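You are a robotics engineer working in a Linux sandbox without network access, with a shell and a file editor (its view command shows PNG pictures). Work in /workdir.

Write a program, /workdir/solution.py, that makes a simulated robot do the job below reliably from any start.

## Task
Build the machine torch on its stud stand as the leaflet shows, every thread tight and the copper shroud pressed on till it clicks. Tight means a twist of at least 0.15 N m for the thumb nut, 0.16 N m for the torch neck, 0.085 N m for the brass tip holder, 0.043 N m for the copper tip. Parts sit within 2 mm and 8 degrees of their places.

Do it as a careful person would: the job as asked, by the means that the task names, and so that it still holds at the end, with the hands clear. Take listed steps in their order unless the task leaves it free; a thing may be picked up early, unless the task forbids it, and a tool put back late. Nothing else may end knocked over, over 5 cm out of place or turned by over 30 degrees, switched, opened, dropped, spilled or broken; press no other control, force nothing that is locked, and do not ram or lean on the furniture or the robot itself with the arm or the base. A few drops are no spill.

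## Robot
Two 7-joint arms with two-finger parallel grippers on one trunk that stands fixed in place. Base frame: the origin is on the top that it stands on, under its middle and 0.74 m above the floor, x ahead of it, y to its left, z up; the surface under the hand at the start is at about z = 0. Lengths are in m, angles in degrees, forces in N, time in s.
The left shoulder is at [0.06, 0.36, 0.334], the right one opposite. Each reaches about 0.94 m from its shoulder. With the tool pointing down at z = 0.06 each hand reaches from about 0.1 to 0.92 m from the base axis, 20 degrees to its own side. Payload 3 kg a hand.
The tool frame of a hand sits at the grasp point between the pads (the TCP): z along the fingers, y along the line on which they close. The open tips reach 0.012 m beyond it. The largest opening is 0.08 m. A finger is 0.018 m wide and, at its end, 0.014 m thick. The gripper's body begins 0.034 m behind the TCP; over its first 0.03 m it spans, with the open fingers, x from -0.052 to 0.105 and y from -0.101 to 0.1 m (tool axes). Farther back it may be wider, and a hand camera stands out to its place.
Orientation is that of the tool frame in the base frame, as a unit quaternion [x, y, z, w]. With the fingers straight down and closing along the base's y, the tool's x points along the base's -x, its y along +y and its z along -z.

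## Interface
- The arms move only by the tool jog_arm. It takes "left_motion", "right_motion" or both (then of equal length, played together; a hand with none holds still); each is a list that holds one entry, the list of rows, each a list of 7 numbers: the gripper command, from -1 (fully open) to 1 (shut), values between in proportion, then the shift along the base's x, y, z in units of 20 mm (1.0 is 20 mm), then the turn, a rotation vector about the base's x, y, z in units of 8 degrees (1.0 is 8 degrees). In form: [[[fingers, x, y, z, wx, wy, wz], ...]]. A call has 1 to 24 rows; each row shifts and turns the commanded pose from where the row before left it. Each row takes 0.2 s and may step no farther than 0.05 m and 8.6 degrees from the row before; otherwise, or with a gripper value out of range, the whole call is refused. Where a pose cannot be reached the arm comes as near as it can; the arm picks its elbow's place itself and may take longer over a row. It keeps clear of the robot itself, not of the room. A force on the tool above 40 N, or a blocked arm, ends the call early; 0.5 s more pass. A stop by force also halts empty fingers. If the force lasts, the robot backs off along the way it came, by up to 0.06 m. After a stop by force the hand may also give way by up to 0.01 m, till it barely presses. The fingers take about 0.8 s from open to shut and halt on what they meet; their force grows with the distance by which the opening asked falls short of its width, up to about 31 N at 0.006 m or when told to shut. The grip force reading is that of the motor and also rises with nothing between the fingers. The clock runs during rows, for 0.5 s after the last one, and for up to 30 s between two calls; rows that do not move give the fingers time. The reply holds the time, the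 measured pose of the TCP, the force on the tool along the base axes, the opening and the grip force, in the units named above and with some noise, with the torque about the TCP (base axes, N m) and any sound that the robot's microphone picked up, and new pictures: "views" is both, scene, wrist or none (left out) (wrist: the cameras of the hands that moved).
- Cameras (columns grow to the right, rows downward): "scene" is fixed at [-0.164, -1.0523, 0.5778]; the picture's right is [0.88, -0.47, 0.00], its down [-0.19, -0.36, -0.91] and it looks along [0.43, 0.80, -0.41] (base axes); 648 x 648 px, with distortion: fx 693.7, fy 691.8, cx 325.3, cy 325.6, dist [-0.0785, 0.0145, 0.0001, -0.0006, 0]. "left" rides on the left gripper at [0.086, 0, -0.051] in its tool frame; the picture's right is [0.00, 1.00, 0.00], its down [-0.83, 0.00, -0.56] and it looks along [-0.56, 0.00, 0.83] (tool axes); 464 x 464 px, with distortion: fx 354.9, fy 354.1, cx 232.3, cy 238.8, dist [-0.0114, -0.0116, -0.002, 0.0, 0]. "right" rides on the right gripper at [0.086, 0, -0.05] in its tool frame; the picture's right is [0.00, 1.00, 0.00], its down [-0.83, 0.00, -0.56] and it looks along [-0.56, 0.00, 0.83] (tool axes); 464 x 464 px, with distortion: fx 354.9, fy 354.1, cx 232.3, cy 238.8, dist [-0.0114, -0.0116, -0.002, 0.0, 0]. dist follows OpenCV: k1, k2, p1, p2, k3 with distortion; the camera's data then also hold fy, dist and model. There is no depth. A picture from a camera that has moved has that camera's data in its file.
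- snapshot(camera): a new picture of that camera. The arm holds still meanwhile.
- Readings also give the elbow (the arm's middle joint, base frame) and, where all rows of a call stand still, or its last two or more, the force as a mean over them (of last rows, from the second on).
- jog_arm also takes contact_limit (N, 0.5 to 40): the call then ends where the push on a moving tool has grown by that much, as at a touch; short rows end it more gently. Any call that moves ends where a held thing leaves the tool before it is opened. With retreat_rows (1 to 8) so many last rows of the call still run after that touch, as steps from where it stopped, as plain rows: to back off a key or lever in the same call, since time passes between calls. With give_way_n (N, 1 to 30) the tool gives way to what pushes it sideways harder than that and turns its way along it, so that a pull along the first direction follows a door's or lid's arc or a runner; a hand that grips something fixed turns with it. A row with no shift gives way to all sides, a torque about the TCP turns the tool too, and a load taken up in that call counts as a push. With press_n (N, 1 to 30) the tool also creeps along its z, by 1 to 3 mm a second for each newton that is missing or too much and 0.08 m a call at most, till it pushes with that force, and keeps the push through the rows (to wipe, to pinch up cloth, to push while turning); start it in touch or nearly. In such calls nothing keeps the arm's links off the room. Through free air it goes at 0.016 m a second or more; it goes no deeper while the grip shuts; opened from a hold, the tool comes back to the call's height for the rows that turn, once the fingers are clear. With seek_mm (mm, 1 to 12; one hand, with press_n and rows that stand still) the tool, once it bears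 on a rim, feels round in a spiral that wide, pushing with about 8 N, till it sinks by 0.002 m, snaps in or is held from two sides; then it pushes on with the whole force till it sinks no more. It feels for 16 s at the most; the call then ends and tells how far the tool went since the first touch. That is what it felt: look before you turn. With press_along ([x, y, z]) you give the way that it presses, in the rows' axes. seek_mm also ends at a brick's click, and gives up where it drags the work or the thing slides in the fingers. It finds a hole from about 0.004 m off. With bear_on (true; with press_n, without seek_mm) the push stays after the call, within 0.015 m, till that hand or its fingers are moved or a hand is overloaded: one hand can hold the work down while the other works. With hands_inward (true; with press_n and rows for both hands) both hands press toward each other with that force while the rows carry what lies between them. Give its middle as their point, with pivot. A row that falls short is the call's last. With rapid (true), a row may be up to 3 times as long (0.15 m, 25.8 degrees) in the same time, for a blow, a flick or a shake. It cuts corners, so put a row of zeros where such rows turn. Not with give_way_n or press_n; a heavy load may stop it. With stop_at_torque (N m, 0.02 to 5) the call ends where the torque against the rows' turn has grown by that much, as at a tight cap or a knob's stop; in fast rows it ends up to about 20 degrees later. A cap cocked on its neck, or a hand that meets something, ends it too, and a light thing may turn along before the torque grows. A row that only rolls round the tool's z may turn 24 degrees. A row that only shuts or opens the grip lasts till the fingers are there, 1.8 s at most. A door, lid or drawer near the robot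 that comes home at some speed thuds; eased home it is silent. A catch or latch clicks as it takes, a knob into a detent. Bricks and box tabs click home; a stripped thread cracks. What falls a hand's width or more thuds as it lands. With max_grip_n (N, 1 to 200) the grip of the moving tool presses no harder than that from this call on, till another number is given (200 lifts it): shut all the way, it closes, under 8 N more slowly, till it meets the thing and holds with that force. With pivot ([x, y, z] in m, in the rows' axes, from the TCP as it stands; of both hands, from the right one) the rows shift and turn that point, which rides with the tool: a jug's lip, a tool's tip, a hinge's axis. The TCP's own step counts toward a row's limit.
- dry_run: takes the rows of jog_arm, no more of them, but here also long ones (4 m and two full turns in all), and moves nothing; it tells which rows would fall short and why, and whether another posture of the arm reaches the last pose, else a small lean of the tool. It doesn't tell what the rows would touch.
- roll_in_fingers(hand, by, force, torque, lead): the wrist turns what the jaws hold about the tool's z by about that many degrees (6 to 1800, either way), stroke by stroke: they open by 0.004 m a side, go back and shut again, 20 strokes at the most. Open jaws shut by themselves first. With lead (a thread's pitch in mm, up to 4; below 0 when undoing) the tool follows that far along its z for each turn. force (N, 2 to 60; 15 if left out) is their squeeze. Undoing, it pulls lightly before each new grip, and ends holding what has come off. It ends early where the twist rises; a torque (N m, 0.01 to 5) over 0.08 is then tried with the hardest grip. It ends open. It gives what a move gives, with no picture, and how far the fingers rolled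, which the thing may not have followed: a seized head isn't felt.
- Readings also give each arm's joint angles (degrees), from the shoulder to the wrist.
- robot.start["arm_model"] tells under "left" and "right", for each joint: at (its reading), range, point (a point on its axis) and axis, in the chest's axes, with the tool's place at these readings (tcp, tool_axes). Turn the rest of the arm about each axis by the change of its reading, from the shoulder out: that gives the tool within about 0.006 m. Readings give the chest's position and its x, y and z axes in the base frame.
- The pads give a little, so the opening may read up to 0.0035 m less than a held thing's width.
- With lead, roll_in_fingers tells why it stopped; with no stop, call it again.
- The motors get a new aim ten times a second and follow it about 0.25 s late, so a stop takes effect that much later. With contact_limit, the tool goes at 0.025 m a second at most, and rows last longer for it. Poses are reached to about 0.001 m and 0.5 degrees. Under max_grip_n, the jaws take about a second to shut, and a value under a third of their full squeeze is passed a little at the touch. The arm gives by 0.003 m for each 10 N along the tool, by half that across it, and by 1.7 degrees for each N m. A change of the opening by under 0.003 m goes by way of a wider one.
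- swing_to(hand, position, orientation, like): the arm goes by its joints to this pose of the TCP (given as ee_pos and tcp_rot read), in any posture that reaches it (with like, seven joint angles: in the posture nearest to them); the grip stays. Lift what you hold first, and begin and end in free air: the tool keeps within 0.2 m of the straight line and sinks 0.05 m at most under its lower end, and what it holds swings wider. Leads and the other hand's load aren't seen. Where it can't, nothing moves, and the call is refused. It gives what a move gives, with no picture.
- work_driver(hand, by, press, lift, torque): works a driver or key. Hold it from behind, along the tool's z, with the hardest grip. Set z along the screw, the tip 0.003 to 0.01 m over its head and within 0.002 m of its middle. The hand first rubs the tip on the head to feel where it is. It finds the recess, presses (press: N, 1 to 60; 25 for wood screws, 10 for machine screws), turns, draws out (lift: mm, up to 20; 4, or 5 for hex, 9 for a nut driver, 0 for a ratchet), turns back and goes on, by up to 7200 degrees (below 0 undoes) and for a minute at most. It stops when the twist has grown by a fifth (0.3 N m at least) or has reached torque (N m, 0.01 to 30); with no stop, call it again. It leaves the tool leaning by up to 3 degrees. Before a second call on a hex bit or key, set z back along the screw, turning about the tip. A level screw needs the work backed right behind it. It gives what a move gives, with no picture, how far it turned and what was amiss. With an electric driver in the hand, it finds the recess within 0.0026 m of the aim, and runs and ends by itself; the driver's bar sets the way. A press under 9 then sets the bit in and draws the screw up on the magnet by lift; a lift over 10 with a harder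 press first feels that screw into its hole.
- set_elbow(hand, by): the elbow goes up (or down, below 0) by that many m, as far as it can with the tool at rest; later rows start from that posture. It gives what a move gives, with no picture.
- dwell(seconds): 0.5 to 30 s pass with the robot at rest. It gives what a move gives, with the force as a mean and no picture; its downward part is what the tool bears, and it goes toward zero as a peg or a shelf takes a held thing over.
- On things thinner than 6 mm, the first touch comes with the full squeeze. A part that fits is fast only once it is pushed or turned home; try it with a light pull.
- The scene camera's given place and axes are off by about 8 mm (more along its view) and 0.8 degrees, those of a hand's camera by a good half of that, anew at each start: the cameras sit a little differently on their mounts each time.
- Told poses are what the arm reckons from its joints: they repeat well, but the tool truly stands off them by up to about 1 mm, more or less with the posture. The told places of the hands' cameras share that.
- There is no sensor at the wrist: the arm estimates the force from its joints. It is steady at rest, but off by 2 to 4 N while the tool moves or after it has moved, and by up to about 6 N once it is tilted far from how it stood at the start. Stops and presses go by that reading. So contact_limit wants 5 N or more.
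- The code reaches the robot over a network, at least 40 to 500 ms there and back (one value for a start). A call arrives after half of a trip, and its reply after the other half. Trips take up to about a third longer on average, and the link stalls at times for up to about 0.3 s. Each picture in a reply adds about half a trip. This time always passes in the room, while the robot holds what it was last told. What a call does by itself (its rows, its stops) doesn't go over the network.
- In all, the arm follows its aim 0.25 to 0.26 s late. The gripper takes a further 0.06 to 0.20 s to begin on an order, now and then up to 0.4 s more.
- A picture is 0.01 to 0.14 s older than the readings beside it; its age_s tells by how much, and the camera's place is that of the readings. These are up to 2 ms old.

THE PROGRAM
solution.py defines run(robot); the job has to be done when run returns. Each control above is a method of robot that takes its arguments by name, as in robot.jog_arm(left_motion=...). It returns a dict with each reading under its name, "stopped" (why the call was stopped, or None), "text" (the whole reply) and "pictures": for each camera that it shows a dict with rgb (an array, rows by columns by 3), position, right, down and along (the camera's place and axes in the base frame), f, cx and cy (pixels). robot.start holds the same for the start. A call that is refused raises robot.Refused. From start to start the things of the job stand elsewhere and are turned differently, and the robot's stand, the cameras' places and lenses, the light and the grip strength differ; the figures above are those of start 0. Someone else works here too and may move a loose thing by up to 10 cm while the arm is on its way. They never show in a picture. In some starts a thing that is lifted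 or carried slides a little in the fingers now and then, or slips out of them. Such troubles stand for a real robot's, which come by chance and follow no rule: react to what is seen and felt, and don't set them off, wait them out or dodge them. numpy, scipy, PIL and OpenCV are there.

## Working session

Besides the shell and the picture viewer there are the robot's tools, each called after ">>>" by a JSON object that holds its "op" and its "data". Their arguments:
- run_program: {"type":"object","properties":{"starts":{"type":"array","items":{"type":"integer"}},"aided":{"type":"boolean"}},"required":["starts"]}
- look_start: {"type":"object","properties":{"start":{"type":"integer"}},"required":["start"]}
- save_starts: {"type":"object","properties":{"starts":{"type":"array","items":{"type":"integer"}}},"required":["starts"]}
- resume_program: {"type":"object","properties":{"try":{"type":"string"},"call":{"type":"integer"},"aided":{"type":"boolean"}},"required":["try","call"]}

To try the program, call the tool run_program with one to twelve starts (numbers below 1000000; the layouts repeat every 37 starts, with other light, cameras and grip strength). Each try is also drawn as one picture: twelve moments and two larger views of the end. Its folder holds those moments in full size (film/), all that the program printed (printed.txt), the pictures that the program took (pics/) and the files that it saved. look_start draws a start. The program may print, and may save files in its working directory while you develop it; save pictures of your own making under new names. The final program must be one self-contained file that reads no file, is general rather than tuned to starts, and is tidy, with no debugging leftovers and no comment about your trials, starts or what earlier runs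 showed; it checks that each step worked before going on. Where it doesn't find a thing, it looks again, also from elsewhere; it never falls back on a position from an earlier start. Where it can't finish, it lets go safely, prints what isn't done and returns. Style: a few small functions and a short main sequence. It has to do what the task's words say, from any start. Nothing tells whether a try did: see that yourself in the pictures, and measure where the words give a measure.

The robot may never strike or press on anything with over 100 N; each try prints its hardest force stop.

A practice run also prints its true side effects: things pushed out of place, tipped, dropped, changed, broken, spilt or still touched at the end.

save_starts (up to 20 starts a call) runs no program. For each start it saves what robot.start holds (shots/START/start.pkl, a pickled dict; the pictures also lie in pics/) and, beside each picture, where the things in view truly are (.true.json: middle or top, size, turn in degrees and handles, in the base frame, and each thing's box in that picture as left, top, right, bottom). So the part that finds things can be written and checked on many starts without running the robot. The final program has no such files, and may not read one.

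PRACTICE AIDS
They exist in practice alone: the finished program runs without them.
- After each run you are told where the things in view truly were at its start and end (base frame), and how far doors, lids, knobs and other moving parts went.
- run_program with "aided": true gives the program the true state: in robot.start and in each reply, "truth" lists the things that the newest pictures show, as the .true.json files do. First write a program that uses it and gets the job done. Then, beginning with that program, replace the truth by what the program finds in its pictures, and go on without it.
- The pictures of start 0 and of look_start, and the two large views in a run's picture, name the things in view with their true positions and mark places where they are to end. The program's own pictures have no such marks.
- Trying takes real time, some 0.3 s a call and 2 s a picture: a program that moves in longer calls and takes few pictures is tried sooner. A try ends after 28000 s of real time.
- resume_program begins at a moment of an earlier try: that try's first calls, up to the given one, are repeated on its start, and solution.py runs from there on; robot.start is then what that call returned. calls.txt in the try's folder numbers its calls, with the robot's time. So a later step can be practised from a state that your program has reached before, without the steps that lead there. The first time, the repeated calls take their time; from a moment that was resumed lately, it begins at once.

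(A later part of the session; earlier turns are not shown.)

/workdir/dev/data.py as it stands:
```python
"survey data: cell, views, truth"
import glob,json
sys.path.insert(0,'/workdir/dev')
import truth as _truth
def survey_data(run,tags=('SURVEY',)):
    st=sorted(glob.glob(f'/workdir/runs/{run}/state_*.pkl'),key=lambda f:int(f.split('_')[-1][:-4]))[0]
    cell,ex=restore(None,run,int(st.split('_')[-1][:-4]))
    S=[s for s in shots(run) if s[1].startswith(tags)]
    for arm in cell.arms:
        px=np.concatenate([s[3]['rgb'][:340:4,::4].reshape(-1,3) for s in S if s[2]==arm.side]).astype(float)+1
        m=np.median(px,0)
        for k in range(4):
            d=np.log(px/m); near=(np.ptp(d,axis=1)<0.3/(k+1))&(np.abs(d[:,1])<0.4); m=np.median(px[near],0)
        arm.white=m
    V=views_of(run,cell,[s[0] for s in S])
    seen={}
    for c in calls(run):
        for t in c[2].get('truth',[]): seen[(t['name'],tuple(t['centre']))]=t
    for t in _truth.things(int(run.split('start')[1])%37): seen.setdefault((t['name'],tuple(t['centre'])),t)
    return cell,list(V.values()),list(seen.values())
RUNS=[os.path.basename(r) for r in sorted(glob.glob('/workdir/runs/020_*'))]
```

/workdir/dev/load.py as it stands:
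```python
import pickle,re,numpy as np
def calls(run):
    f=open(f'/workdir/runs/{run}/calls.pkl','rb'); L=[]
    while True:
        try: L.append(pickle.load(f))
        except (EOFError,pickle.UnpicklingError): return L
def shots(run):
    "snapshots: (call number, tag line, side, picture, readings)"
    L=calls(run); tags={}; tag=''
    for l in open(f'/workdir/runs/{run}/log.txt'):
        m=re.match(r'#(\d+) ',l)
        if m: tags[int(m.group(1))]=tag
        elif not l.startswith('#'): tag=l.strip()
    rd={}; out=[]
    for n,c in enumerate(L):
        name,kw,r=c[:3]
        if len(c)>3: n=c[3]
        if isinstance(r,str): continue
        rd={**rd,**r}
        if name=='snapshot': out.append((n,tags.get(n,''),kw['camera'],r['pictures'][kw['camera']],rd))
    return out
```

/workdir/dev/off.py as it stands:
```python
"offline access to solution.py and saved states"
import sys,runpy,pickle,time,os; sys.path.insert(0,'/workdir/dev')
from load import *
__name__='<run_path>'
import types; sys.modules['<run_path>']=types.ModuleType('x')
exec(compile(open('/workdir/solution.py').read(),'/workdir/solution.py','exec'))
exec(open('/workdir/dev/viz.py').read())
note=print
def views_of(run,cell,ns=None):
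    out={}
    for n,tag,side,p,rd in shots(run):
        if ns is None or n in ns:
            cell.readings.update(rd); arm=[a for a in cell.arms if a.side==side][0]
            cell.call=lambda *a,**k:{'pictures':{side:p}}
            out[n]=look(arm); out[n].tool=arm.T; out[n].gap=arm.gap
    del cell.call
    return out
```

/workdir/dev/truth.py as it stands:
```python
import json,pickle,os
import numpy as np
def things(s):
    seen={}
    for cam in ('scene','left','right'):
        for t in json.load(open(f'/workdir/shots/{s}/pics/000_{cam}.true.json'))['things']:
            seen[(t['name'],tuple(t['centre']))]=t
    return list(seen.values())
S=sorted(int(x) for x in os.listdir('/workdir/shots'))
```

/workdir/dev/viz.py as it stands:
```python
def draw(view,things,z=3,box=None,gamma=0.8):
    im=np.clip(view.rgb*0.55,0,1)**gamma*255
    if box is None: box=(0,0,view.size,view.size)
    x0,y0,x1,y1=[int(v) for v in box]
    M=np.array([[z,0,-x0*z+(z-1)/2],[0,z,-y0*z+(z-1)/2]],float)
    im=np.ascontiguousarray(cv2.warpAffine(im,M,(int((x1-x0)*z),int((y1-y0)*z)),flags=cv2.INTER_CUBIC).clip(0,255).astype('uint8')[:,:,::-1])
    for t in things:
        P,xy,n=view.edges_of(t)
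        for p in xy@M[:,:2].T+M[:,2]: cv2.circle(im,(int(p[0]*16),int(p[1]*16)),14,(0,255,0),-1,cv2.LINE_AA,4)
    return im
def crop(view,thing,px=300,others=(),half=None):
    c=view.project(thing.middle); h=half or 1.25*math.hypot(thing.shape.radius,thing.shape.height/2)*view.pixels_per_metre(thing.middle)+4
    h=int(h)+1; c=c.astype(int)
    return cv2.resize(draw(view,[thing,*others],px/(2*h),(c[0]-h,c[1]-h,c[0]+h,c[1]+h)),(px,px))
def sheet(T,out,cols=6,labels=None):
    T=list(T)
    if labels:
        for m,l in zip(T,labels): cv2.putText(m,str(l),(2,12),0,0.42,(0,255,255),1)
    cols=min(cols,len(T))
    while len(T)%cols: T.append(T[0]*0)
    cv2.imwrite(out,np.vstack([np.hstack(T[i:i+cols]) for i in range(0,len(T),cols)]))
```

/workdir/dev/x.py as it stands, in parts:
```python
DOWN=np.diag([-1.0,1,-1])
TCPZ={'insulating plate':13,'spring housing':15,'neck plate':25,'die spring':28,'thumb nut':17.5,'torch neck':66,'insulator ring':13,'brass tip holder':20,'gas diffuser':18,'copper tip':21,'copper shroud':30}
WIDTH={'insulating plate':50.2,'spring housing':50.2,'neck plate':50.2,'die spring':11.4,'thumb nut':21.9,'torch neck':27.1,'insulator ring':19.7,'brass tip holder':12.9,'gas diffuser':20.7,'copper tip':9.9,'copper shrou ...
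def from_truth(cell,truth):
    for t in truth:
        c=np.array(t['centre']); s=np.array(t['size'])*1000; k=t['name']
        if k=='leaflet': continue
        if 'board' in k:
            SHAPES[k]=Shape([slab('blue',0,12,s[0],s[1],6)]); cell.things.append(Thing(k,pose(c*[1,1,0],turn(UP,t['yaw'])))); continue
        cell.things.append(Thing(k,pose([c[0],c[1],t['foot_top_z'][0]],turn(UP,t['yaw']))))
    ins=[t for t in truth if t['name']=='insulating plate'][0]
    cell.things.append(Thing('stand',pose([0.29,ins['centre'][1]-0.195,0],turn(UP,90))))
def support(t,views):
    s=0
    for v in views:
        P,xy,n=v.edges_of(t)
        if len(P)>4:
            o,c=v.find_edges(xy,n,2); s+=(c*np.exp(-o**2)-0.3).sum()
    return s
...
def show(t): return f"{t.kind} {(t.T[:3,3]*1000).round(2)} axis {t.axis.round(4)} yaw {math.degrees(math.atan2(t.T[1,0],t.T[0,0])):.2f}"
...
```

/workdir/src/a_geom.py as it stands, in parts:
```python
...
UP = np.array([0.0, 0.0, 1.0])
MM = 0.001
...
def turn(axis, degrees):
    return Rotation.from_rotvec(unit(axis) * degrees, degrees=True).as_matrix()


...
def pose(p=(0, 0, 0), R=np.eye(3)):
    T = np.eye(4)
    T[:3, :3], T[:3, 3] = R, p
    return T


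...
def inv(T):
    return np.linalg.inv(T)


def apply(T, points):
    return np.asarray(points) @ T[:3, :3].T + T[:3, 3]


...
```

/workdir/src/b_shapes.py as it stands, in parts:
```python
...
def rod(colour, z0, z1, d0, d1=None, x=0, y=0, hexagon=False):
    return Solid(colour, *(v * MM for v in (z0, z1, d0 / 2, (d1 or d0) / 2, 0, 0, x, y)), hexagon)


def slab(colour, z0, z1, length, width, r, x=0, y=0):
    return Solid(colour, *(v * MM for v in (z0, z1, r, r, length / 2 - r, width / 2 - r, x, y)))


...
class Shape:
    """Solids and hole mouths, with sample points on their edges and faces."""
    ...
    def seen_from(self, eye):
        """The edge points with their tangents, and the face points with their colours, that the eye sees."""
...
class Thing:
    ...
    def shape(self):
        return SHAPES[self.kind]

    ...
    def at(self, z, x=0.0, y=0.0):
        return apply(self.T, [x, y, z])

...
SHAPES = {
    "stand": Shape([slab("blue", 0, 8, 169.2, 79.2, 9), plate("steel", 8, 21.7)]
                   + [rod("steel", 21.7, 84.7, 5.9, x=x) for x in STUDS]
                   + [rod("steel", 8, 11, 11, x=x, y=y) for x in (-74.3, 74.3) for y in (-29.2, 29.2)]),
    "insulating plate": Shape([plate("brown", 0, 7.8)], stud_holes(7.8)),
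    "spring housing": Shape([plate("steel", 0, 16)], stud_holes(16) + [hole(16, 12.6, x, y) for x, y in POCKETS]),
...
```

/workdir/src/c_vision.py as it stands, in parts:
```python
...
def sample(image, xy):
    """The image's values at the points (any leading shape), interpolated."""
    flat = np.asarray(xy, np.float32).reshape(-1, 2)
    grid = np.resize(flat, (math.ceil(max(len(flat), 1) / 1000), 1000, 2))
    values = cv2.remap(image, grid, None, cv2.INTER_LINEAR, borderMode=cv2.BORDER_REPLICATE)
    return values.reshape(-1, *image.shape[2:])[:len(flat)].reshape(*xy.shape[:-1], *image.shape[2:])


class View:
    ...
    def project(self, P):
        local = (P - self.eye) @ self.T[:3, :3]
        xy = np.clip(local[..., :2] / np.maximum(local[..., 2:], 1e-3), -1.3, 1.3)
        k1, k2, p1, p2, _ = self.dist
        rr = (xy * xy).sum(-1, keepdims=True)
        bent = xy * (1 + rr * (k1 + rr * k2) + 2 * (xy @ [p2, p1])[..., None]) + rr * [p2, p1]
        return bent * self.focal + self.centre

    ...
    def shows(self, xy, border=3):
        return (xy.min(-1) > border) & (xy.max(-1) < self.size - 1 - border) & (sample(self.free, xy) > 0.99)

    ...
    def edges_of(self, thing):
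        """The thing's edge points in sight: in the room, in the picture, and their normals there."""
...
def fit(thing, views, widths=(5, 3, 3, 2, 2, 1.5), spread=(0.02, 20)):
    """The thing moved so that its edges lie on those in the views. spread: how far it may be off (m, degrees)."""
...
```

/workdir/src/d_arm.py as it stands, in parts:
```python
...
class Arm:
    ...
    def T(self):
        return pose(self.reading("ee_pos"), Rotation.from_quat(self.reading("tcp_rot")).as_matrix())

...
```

View /tmp/a.png

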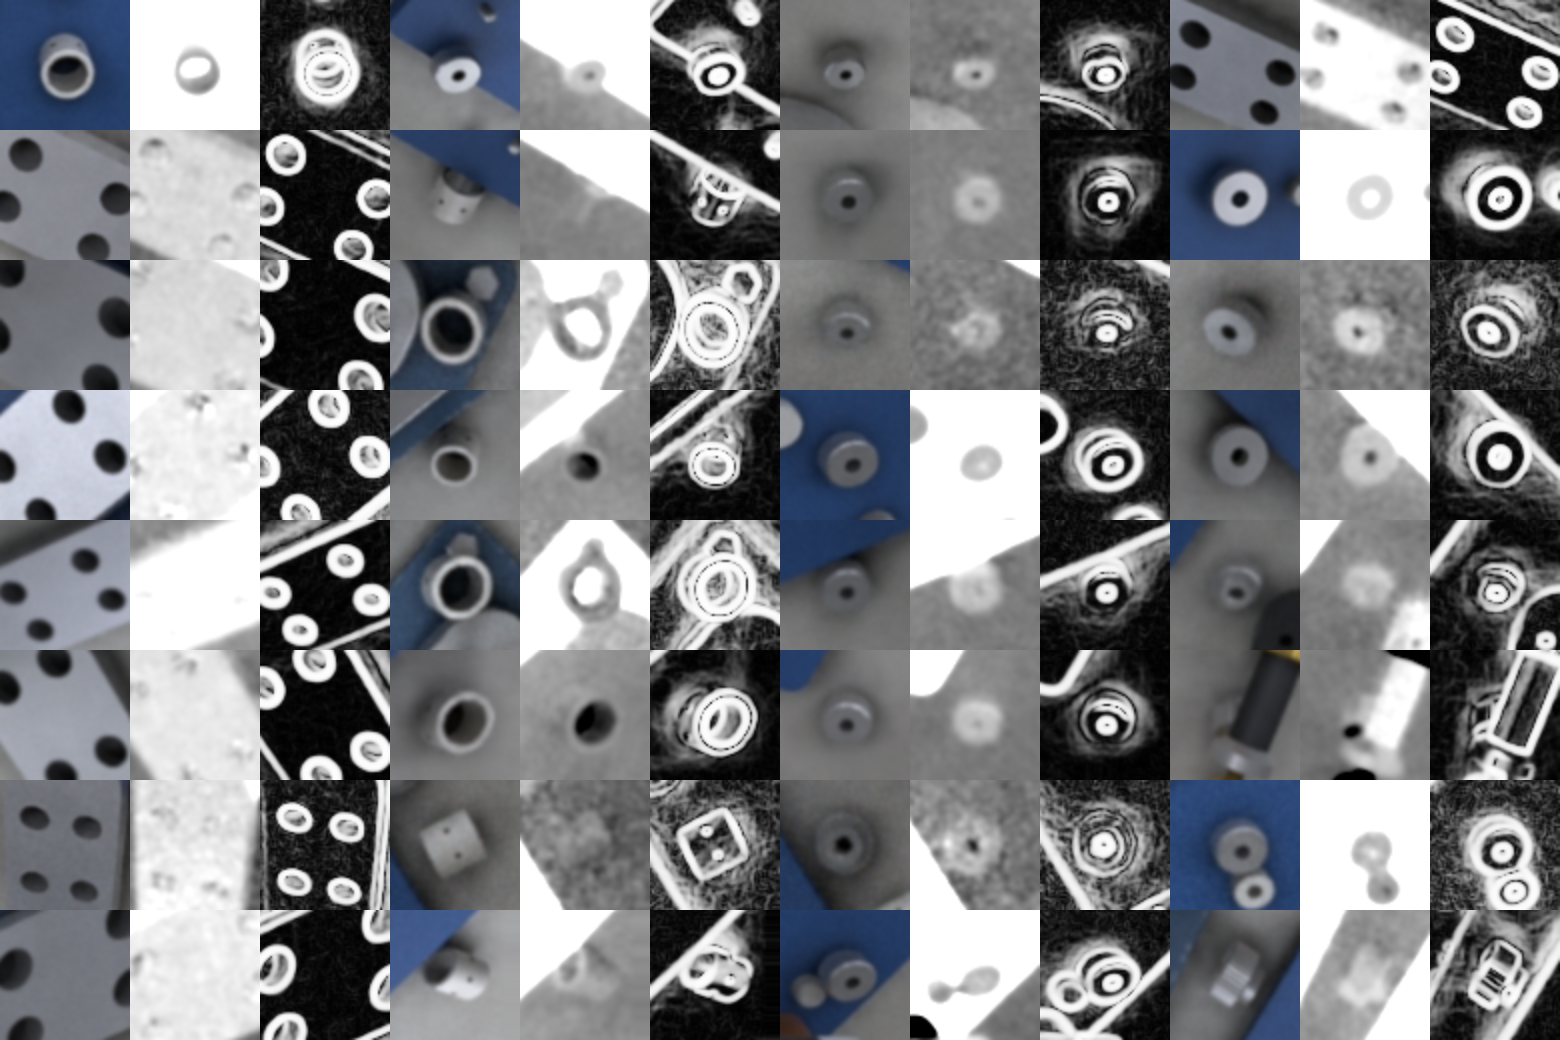

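```bash
cd /workdir; cat > /tmp/t4.py <<'EOF'
exec(open('/workdir/dev/off.py').read()); exec(open('/workdir/dev/data.py').read())
import collections
PEG={'blue plate board':[(-100,26,6.5),(-50,26,6.5),(-100,-43,6.5),(-50,-43,6.5),(24,77,0),(84,77,0),(24,-3,0),(84,-3,0)],'blue neck board':[(-69,73,14),(-9,74,16),(61,44,21),(-69,-1,7.5),(-9,-1,7.5),(-69,-76,5.5),(-9,-76,6),(61,-55,12)]}
out=collections.defaultdict(list); C=collections.defaultdict(list)
def hsl(t): return np.column_stack([np.degrees(np.arctan2(t[:,2],t[:,1])),np.hypot(t[:,1],t[:,2])/t[:,0],t[:,0]])
for run in RUNS:
    cell,V,TR=survey_data(run)
    for name in PEG:
        b=[t for t in TR if t['name']==name][0]; SHAPES['b']=Shape([slab('blue',0,12,b['size'][0]*1000-1,b['size'][1]*1000-1,7)])
        B=fit(Thing('b',pose([*b['centre'][:2],0],turn(UP,b['yaw']))),V,(4,3,2,2),(.01,.01,.002,1e-4,1e-4,.1)); out[name,'z'].append([B.T[2,3]*1000])
        for v in V:
            xy=v.project(apply(B.T,B.shape.seen_from(apply(inv(B.T),v.eye))[2])); ok=v.shows(xy); C[name].append(sample(v.tones,xy[ok]))
        for x,y,d in PEG[name]:
            best=[]
            for top in (17,19,22,25):
              for dd in (-1,0,1):
                SHAPES['p']=Shape([rod('w',12,top,d+dd)] if d else [slab('w',12,top,8+dd,41,0.5)])
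                vs=[v for v in V if v.shows(v.project(B.at(0.02,x*MM,y*MM)[None]),10)[0]]
                t=fit(Thing('p',B.T@pose([x*MM,y*MM,0])),vs,(2,2,1.5),(.003,.003,1e-4,1e-4,1e-4,1e-4)); n=sum(len(v.edges_of(t)[0]) for v in vs)
                best.append((support(t,vs)/max(n,1),*(apply(inv(B.T),t.T[:3,3])[:2]*1000),top,d+dd))
            out[name,x,y].append(max(best))
    for t in TR:
        if t['name'] in SHAPES and t['name']!='leaflet' and t['tilt']<3:
            th=fit(Thing(t['name'],pose([*t['centre'][:2],t['foot_top_z'][0]],turn(UP,t['yaw']))),V,(2,2,1.5),(0.001,3))
            for v in V:
                _,_,sk,col=th.shape.seen_from(apply(inv(th.T),v.eye)); xy=v.project(apply(th.T,sk)); ok=v.shows(xy)
                if ok.sum()<5: continue
                for k in set(col[ok]): C[t['name'].split()[-1]+' '+k].append(sample(v.tones,xy[ok&(col==k)]))
    ins=[t for t in TR if t['name']=='insulating plate'][0]
    vs=[v for v in V if v.shows(v.project(np.array([[0.29,ins['centre'][1]-0.195,0]])),10)[0]]
    H=[fit(Thing('stand',pose([0.29,ins['centre'][1]-0.195+dy,0],turn(UP,90+a))),vs,(12,8,5,3,2),(.03,.03,1e-4,1e-4,1e-4,.3)) for dy in(-.02,0,.02) for a in (-6,0,6)]
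    th=max(H,key=lambda h:support(h,vs)); print(run,show(th))
    for v in vs:
        _,_,sk,col=th.shape.seen_from(apply(inv(th.T),v.eye)); xy=v.project(apply(th.T,sk)); ok=v.shows(xy)
        for k in set(col[ok]): C['stand '+k].append(sample(v.tones,xy[ok&(col==k)]))
        g=np.array([[x,y,0] for x in np.arange(.15,.5,.02) for y in np.arange(-.6,.6,.02)]); xy=v.project(g); t=sample(v.tones,xy[v.shows(xy)]); C['table'].append(t[hsl(t)[:,1]<0.1])
for k,v in out.items(): print(k,np.median(v,0).round(1))
for k in sorted(C):
    f=hsl(np.vstack(C[k])); print(f'{k:20s}',len(f),np.percentile(f[:,0],[5,20,50,80,95]).round(),*[np.percentile(f[:,i],[5,20,50,80,95]).round(3) for i in (1,2)])
EOF
python3 /tmp/t4.py 2>&1 | grep -v Warn
```

```text
020_start0 stand [ 289.41 -169.46   -0.02] axis [-0. -0.  1.] yaw 89.95
020_start1 stand [290.31 120.1   -0.28] axis [ 0. -0.  1.] yaw 90.02
020_start10 stand [289.72 -79.33  -0.18] axis [-0.  0.  1.] yaw 89.95
020_start27 stand [290.05 -27.94   0.01] axis [-0.  0.  1.] yaw 95.98
020_start31 stand [290.09  26.92  -0.06] axis [-0. -0.  1.] yaw 89.98
020_start34 stand [290.25  20.66   0.27] axis [-0.  0.  1.] yaw 90.08
020_start35 stand [289.3  -79.97  -0.08] axis [0. 0. 1.] yaw 90.06
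020_start8 stand [289.96 -80.15  -0.25] axis [-0.  0.  1.] yaw 90.03
('blue plate board', 'z') [-1.]
('blue plate board', -100, 26) [   0.4 -100.7   27.    19.     5.5]
('blue plate board', -50, 26) [  0.4 -50.9  26.9  19.    5.5]
('blue plate board', -100, -43) [   0.5 -100.8  -42.9   19.     5.5]
('blue plate board', -50, -43) [  0.4 -50.7 -42.8  19.    5.5]
('blue plate board', 24, 77) [ 0.5 23.9 77.6 25.   0. ]
('blue plate board', 84, 77) [ 0.5 84.  77.5 25.   0. ]
('blue plate board', 24, -3) [ 0.4 23.9 -2.7 19.   0. ]
('blue plate board', 84, -3) [ 0.4 84.  -2.6 18.   0. ]
('blue neck board', 'z') [-0.9]
('blue neck board', -69, 73) [  0.4 -69.1  74.3  19.   14. ]
('blue neck board', -9, 74) [ 0.5 -9.1 74.7 22.  17. ]
('blue neck board', 61, 44) [ 0.4 61.2 44.7 22.  20. ]
('blue neck board', -69, -1) [  0.4 -69.   -0.5  19.    6.5]
('blue neck board', -9, -1) [ 0.4 -8.9 -0.5 19.   6.5]
('blue neck board', -69, -76) [  0.4 -69.  -75.5  22.    4.5]
('blue neck board', -9, -76) [  0.4  -8.9 -75.6  22.    5. ]
('blue neck board', 61, -55) [  0.3  61.  -55.2  22.   11. ]
blue neck board      9225 [-119. -118. -117. -115. -113.] [0.225 0.374 0.426 0.47  0.493] [0.63  0.7   0.745 0.784 0.832]
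blue plate board     9246 [-119. -118. -117. -114.   43.] [0.085 0.359 0.443 0.48  0.505] [0.596 0.698 0.744 0.782 0.865]
diffuser white       1269 [-132. -119. -111.  -86.   30.] [0.004 0.009 0.026 0.08  0.172] [0.652 0.76  0.898 1.064 1.164]
holder brass         1873 [-129.  -99.   74.   78.  109.] [0.027 0.077 0.187 0.312 0.384] [0.531 0.602 0.744 0.844 0.925]
housing steel        3063 [-119. -112. -108. -103.  -52.] [0.007 0.024 0.043 0.054 0.161] [0.603 0.733 0.991 1.152 1.276]
neck black           466 [-128. -113.  -86.   73.   78.] [0.009 0.02  0.073 0.162 0.269] [0.429 0.472 0.543 0.643 0.795]
neck brass           831 [-120.   72.   74.   76.   84.] [0.059 0.175 0.286 0.376 0.429] [0.521 0.649 0.775 0.923 1.058]
neck steel           350 [-118. -112. -105.  -89.   65.] [0.004 0.011 0.021 0.049 0.166] [0.752 0.832 0.906 1.033 1.191]
nut steel            2114 [-132. -115. -110. -100.   16.] [0.006 0.014 0.03  0.131 0.265] [0.626 0.735 0.865 0.955 1.081]
plate black          4031 [-138. -116. -100.  -72.   68.] [0.008 0.018 0.035 0.051 0.069] [0.462 0.51  0.56  0.652 0.742]
plate brass          345 [71. 73. 74. 75. 77.] [0.246 0.284 0.332 0.392 0.444] [0.539 0.655 0.774 0.907 1.034]
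plate brown          7649 [-34.  29.  42.  45.  47.] [0.133 0.221 0.319 0.404 0.451] [0.489 0.639 0.706 0.768 0.821]
ring red             1471 [ 6. 27. 29. 31. 32.] [0.184 0.312 0.512 0.645 0.705] [0.529 0.629 0.716 0.786 0.859]
shroud copper        4674 [-48.  40.  47.  50.  52.] [0.073 0.145 0.278 0.397 0.456] [0.562 0.621 0.713 0.821 0.934]
spring yellow        4692 [64. 70. 73. 75. 76.] [0.09  0.232 0.418 0.609 0.738] [0.59  0.684 0.795 0.888 0.965]
stand blue           4099 [-124. -122. -120. -117.   46.] [0.011 0.114 0.241 0.3   0.329] [0.544 0.629 0.709 0.796 1.002]
stand steel          8999 [-124. -118. -110. -100.  -56.] [0.012 0.024 0.035 0.074 0.263] [0.547 0.757 0.895 1.006 1.126]
table                5193 [-140. -111.  -40.   72.  126.] [0.002 0.004 0.009 0.023 0.048] [0.643 0.898 0.992 1.058 1.123]
tip copper           1064 [-49.  42.  47.  50.  51.] [0.041 0.128 0.246 0.382 0.436] [0.653 0.713 0.793 0.894 1.045]
```

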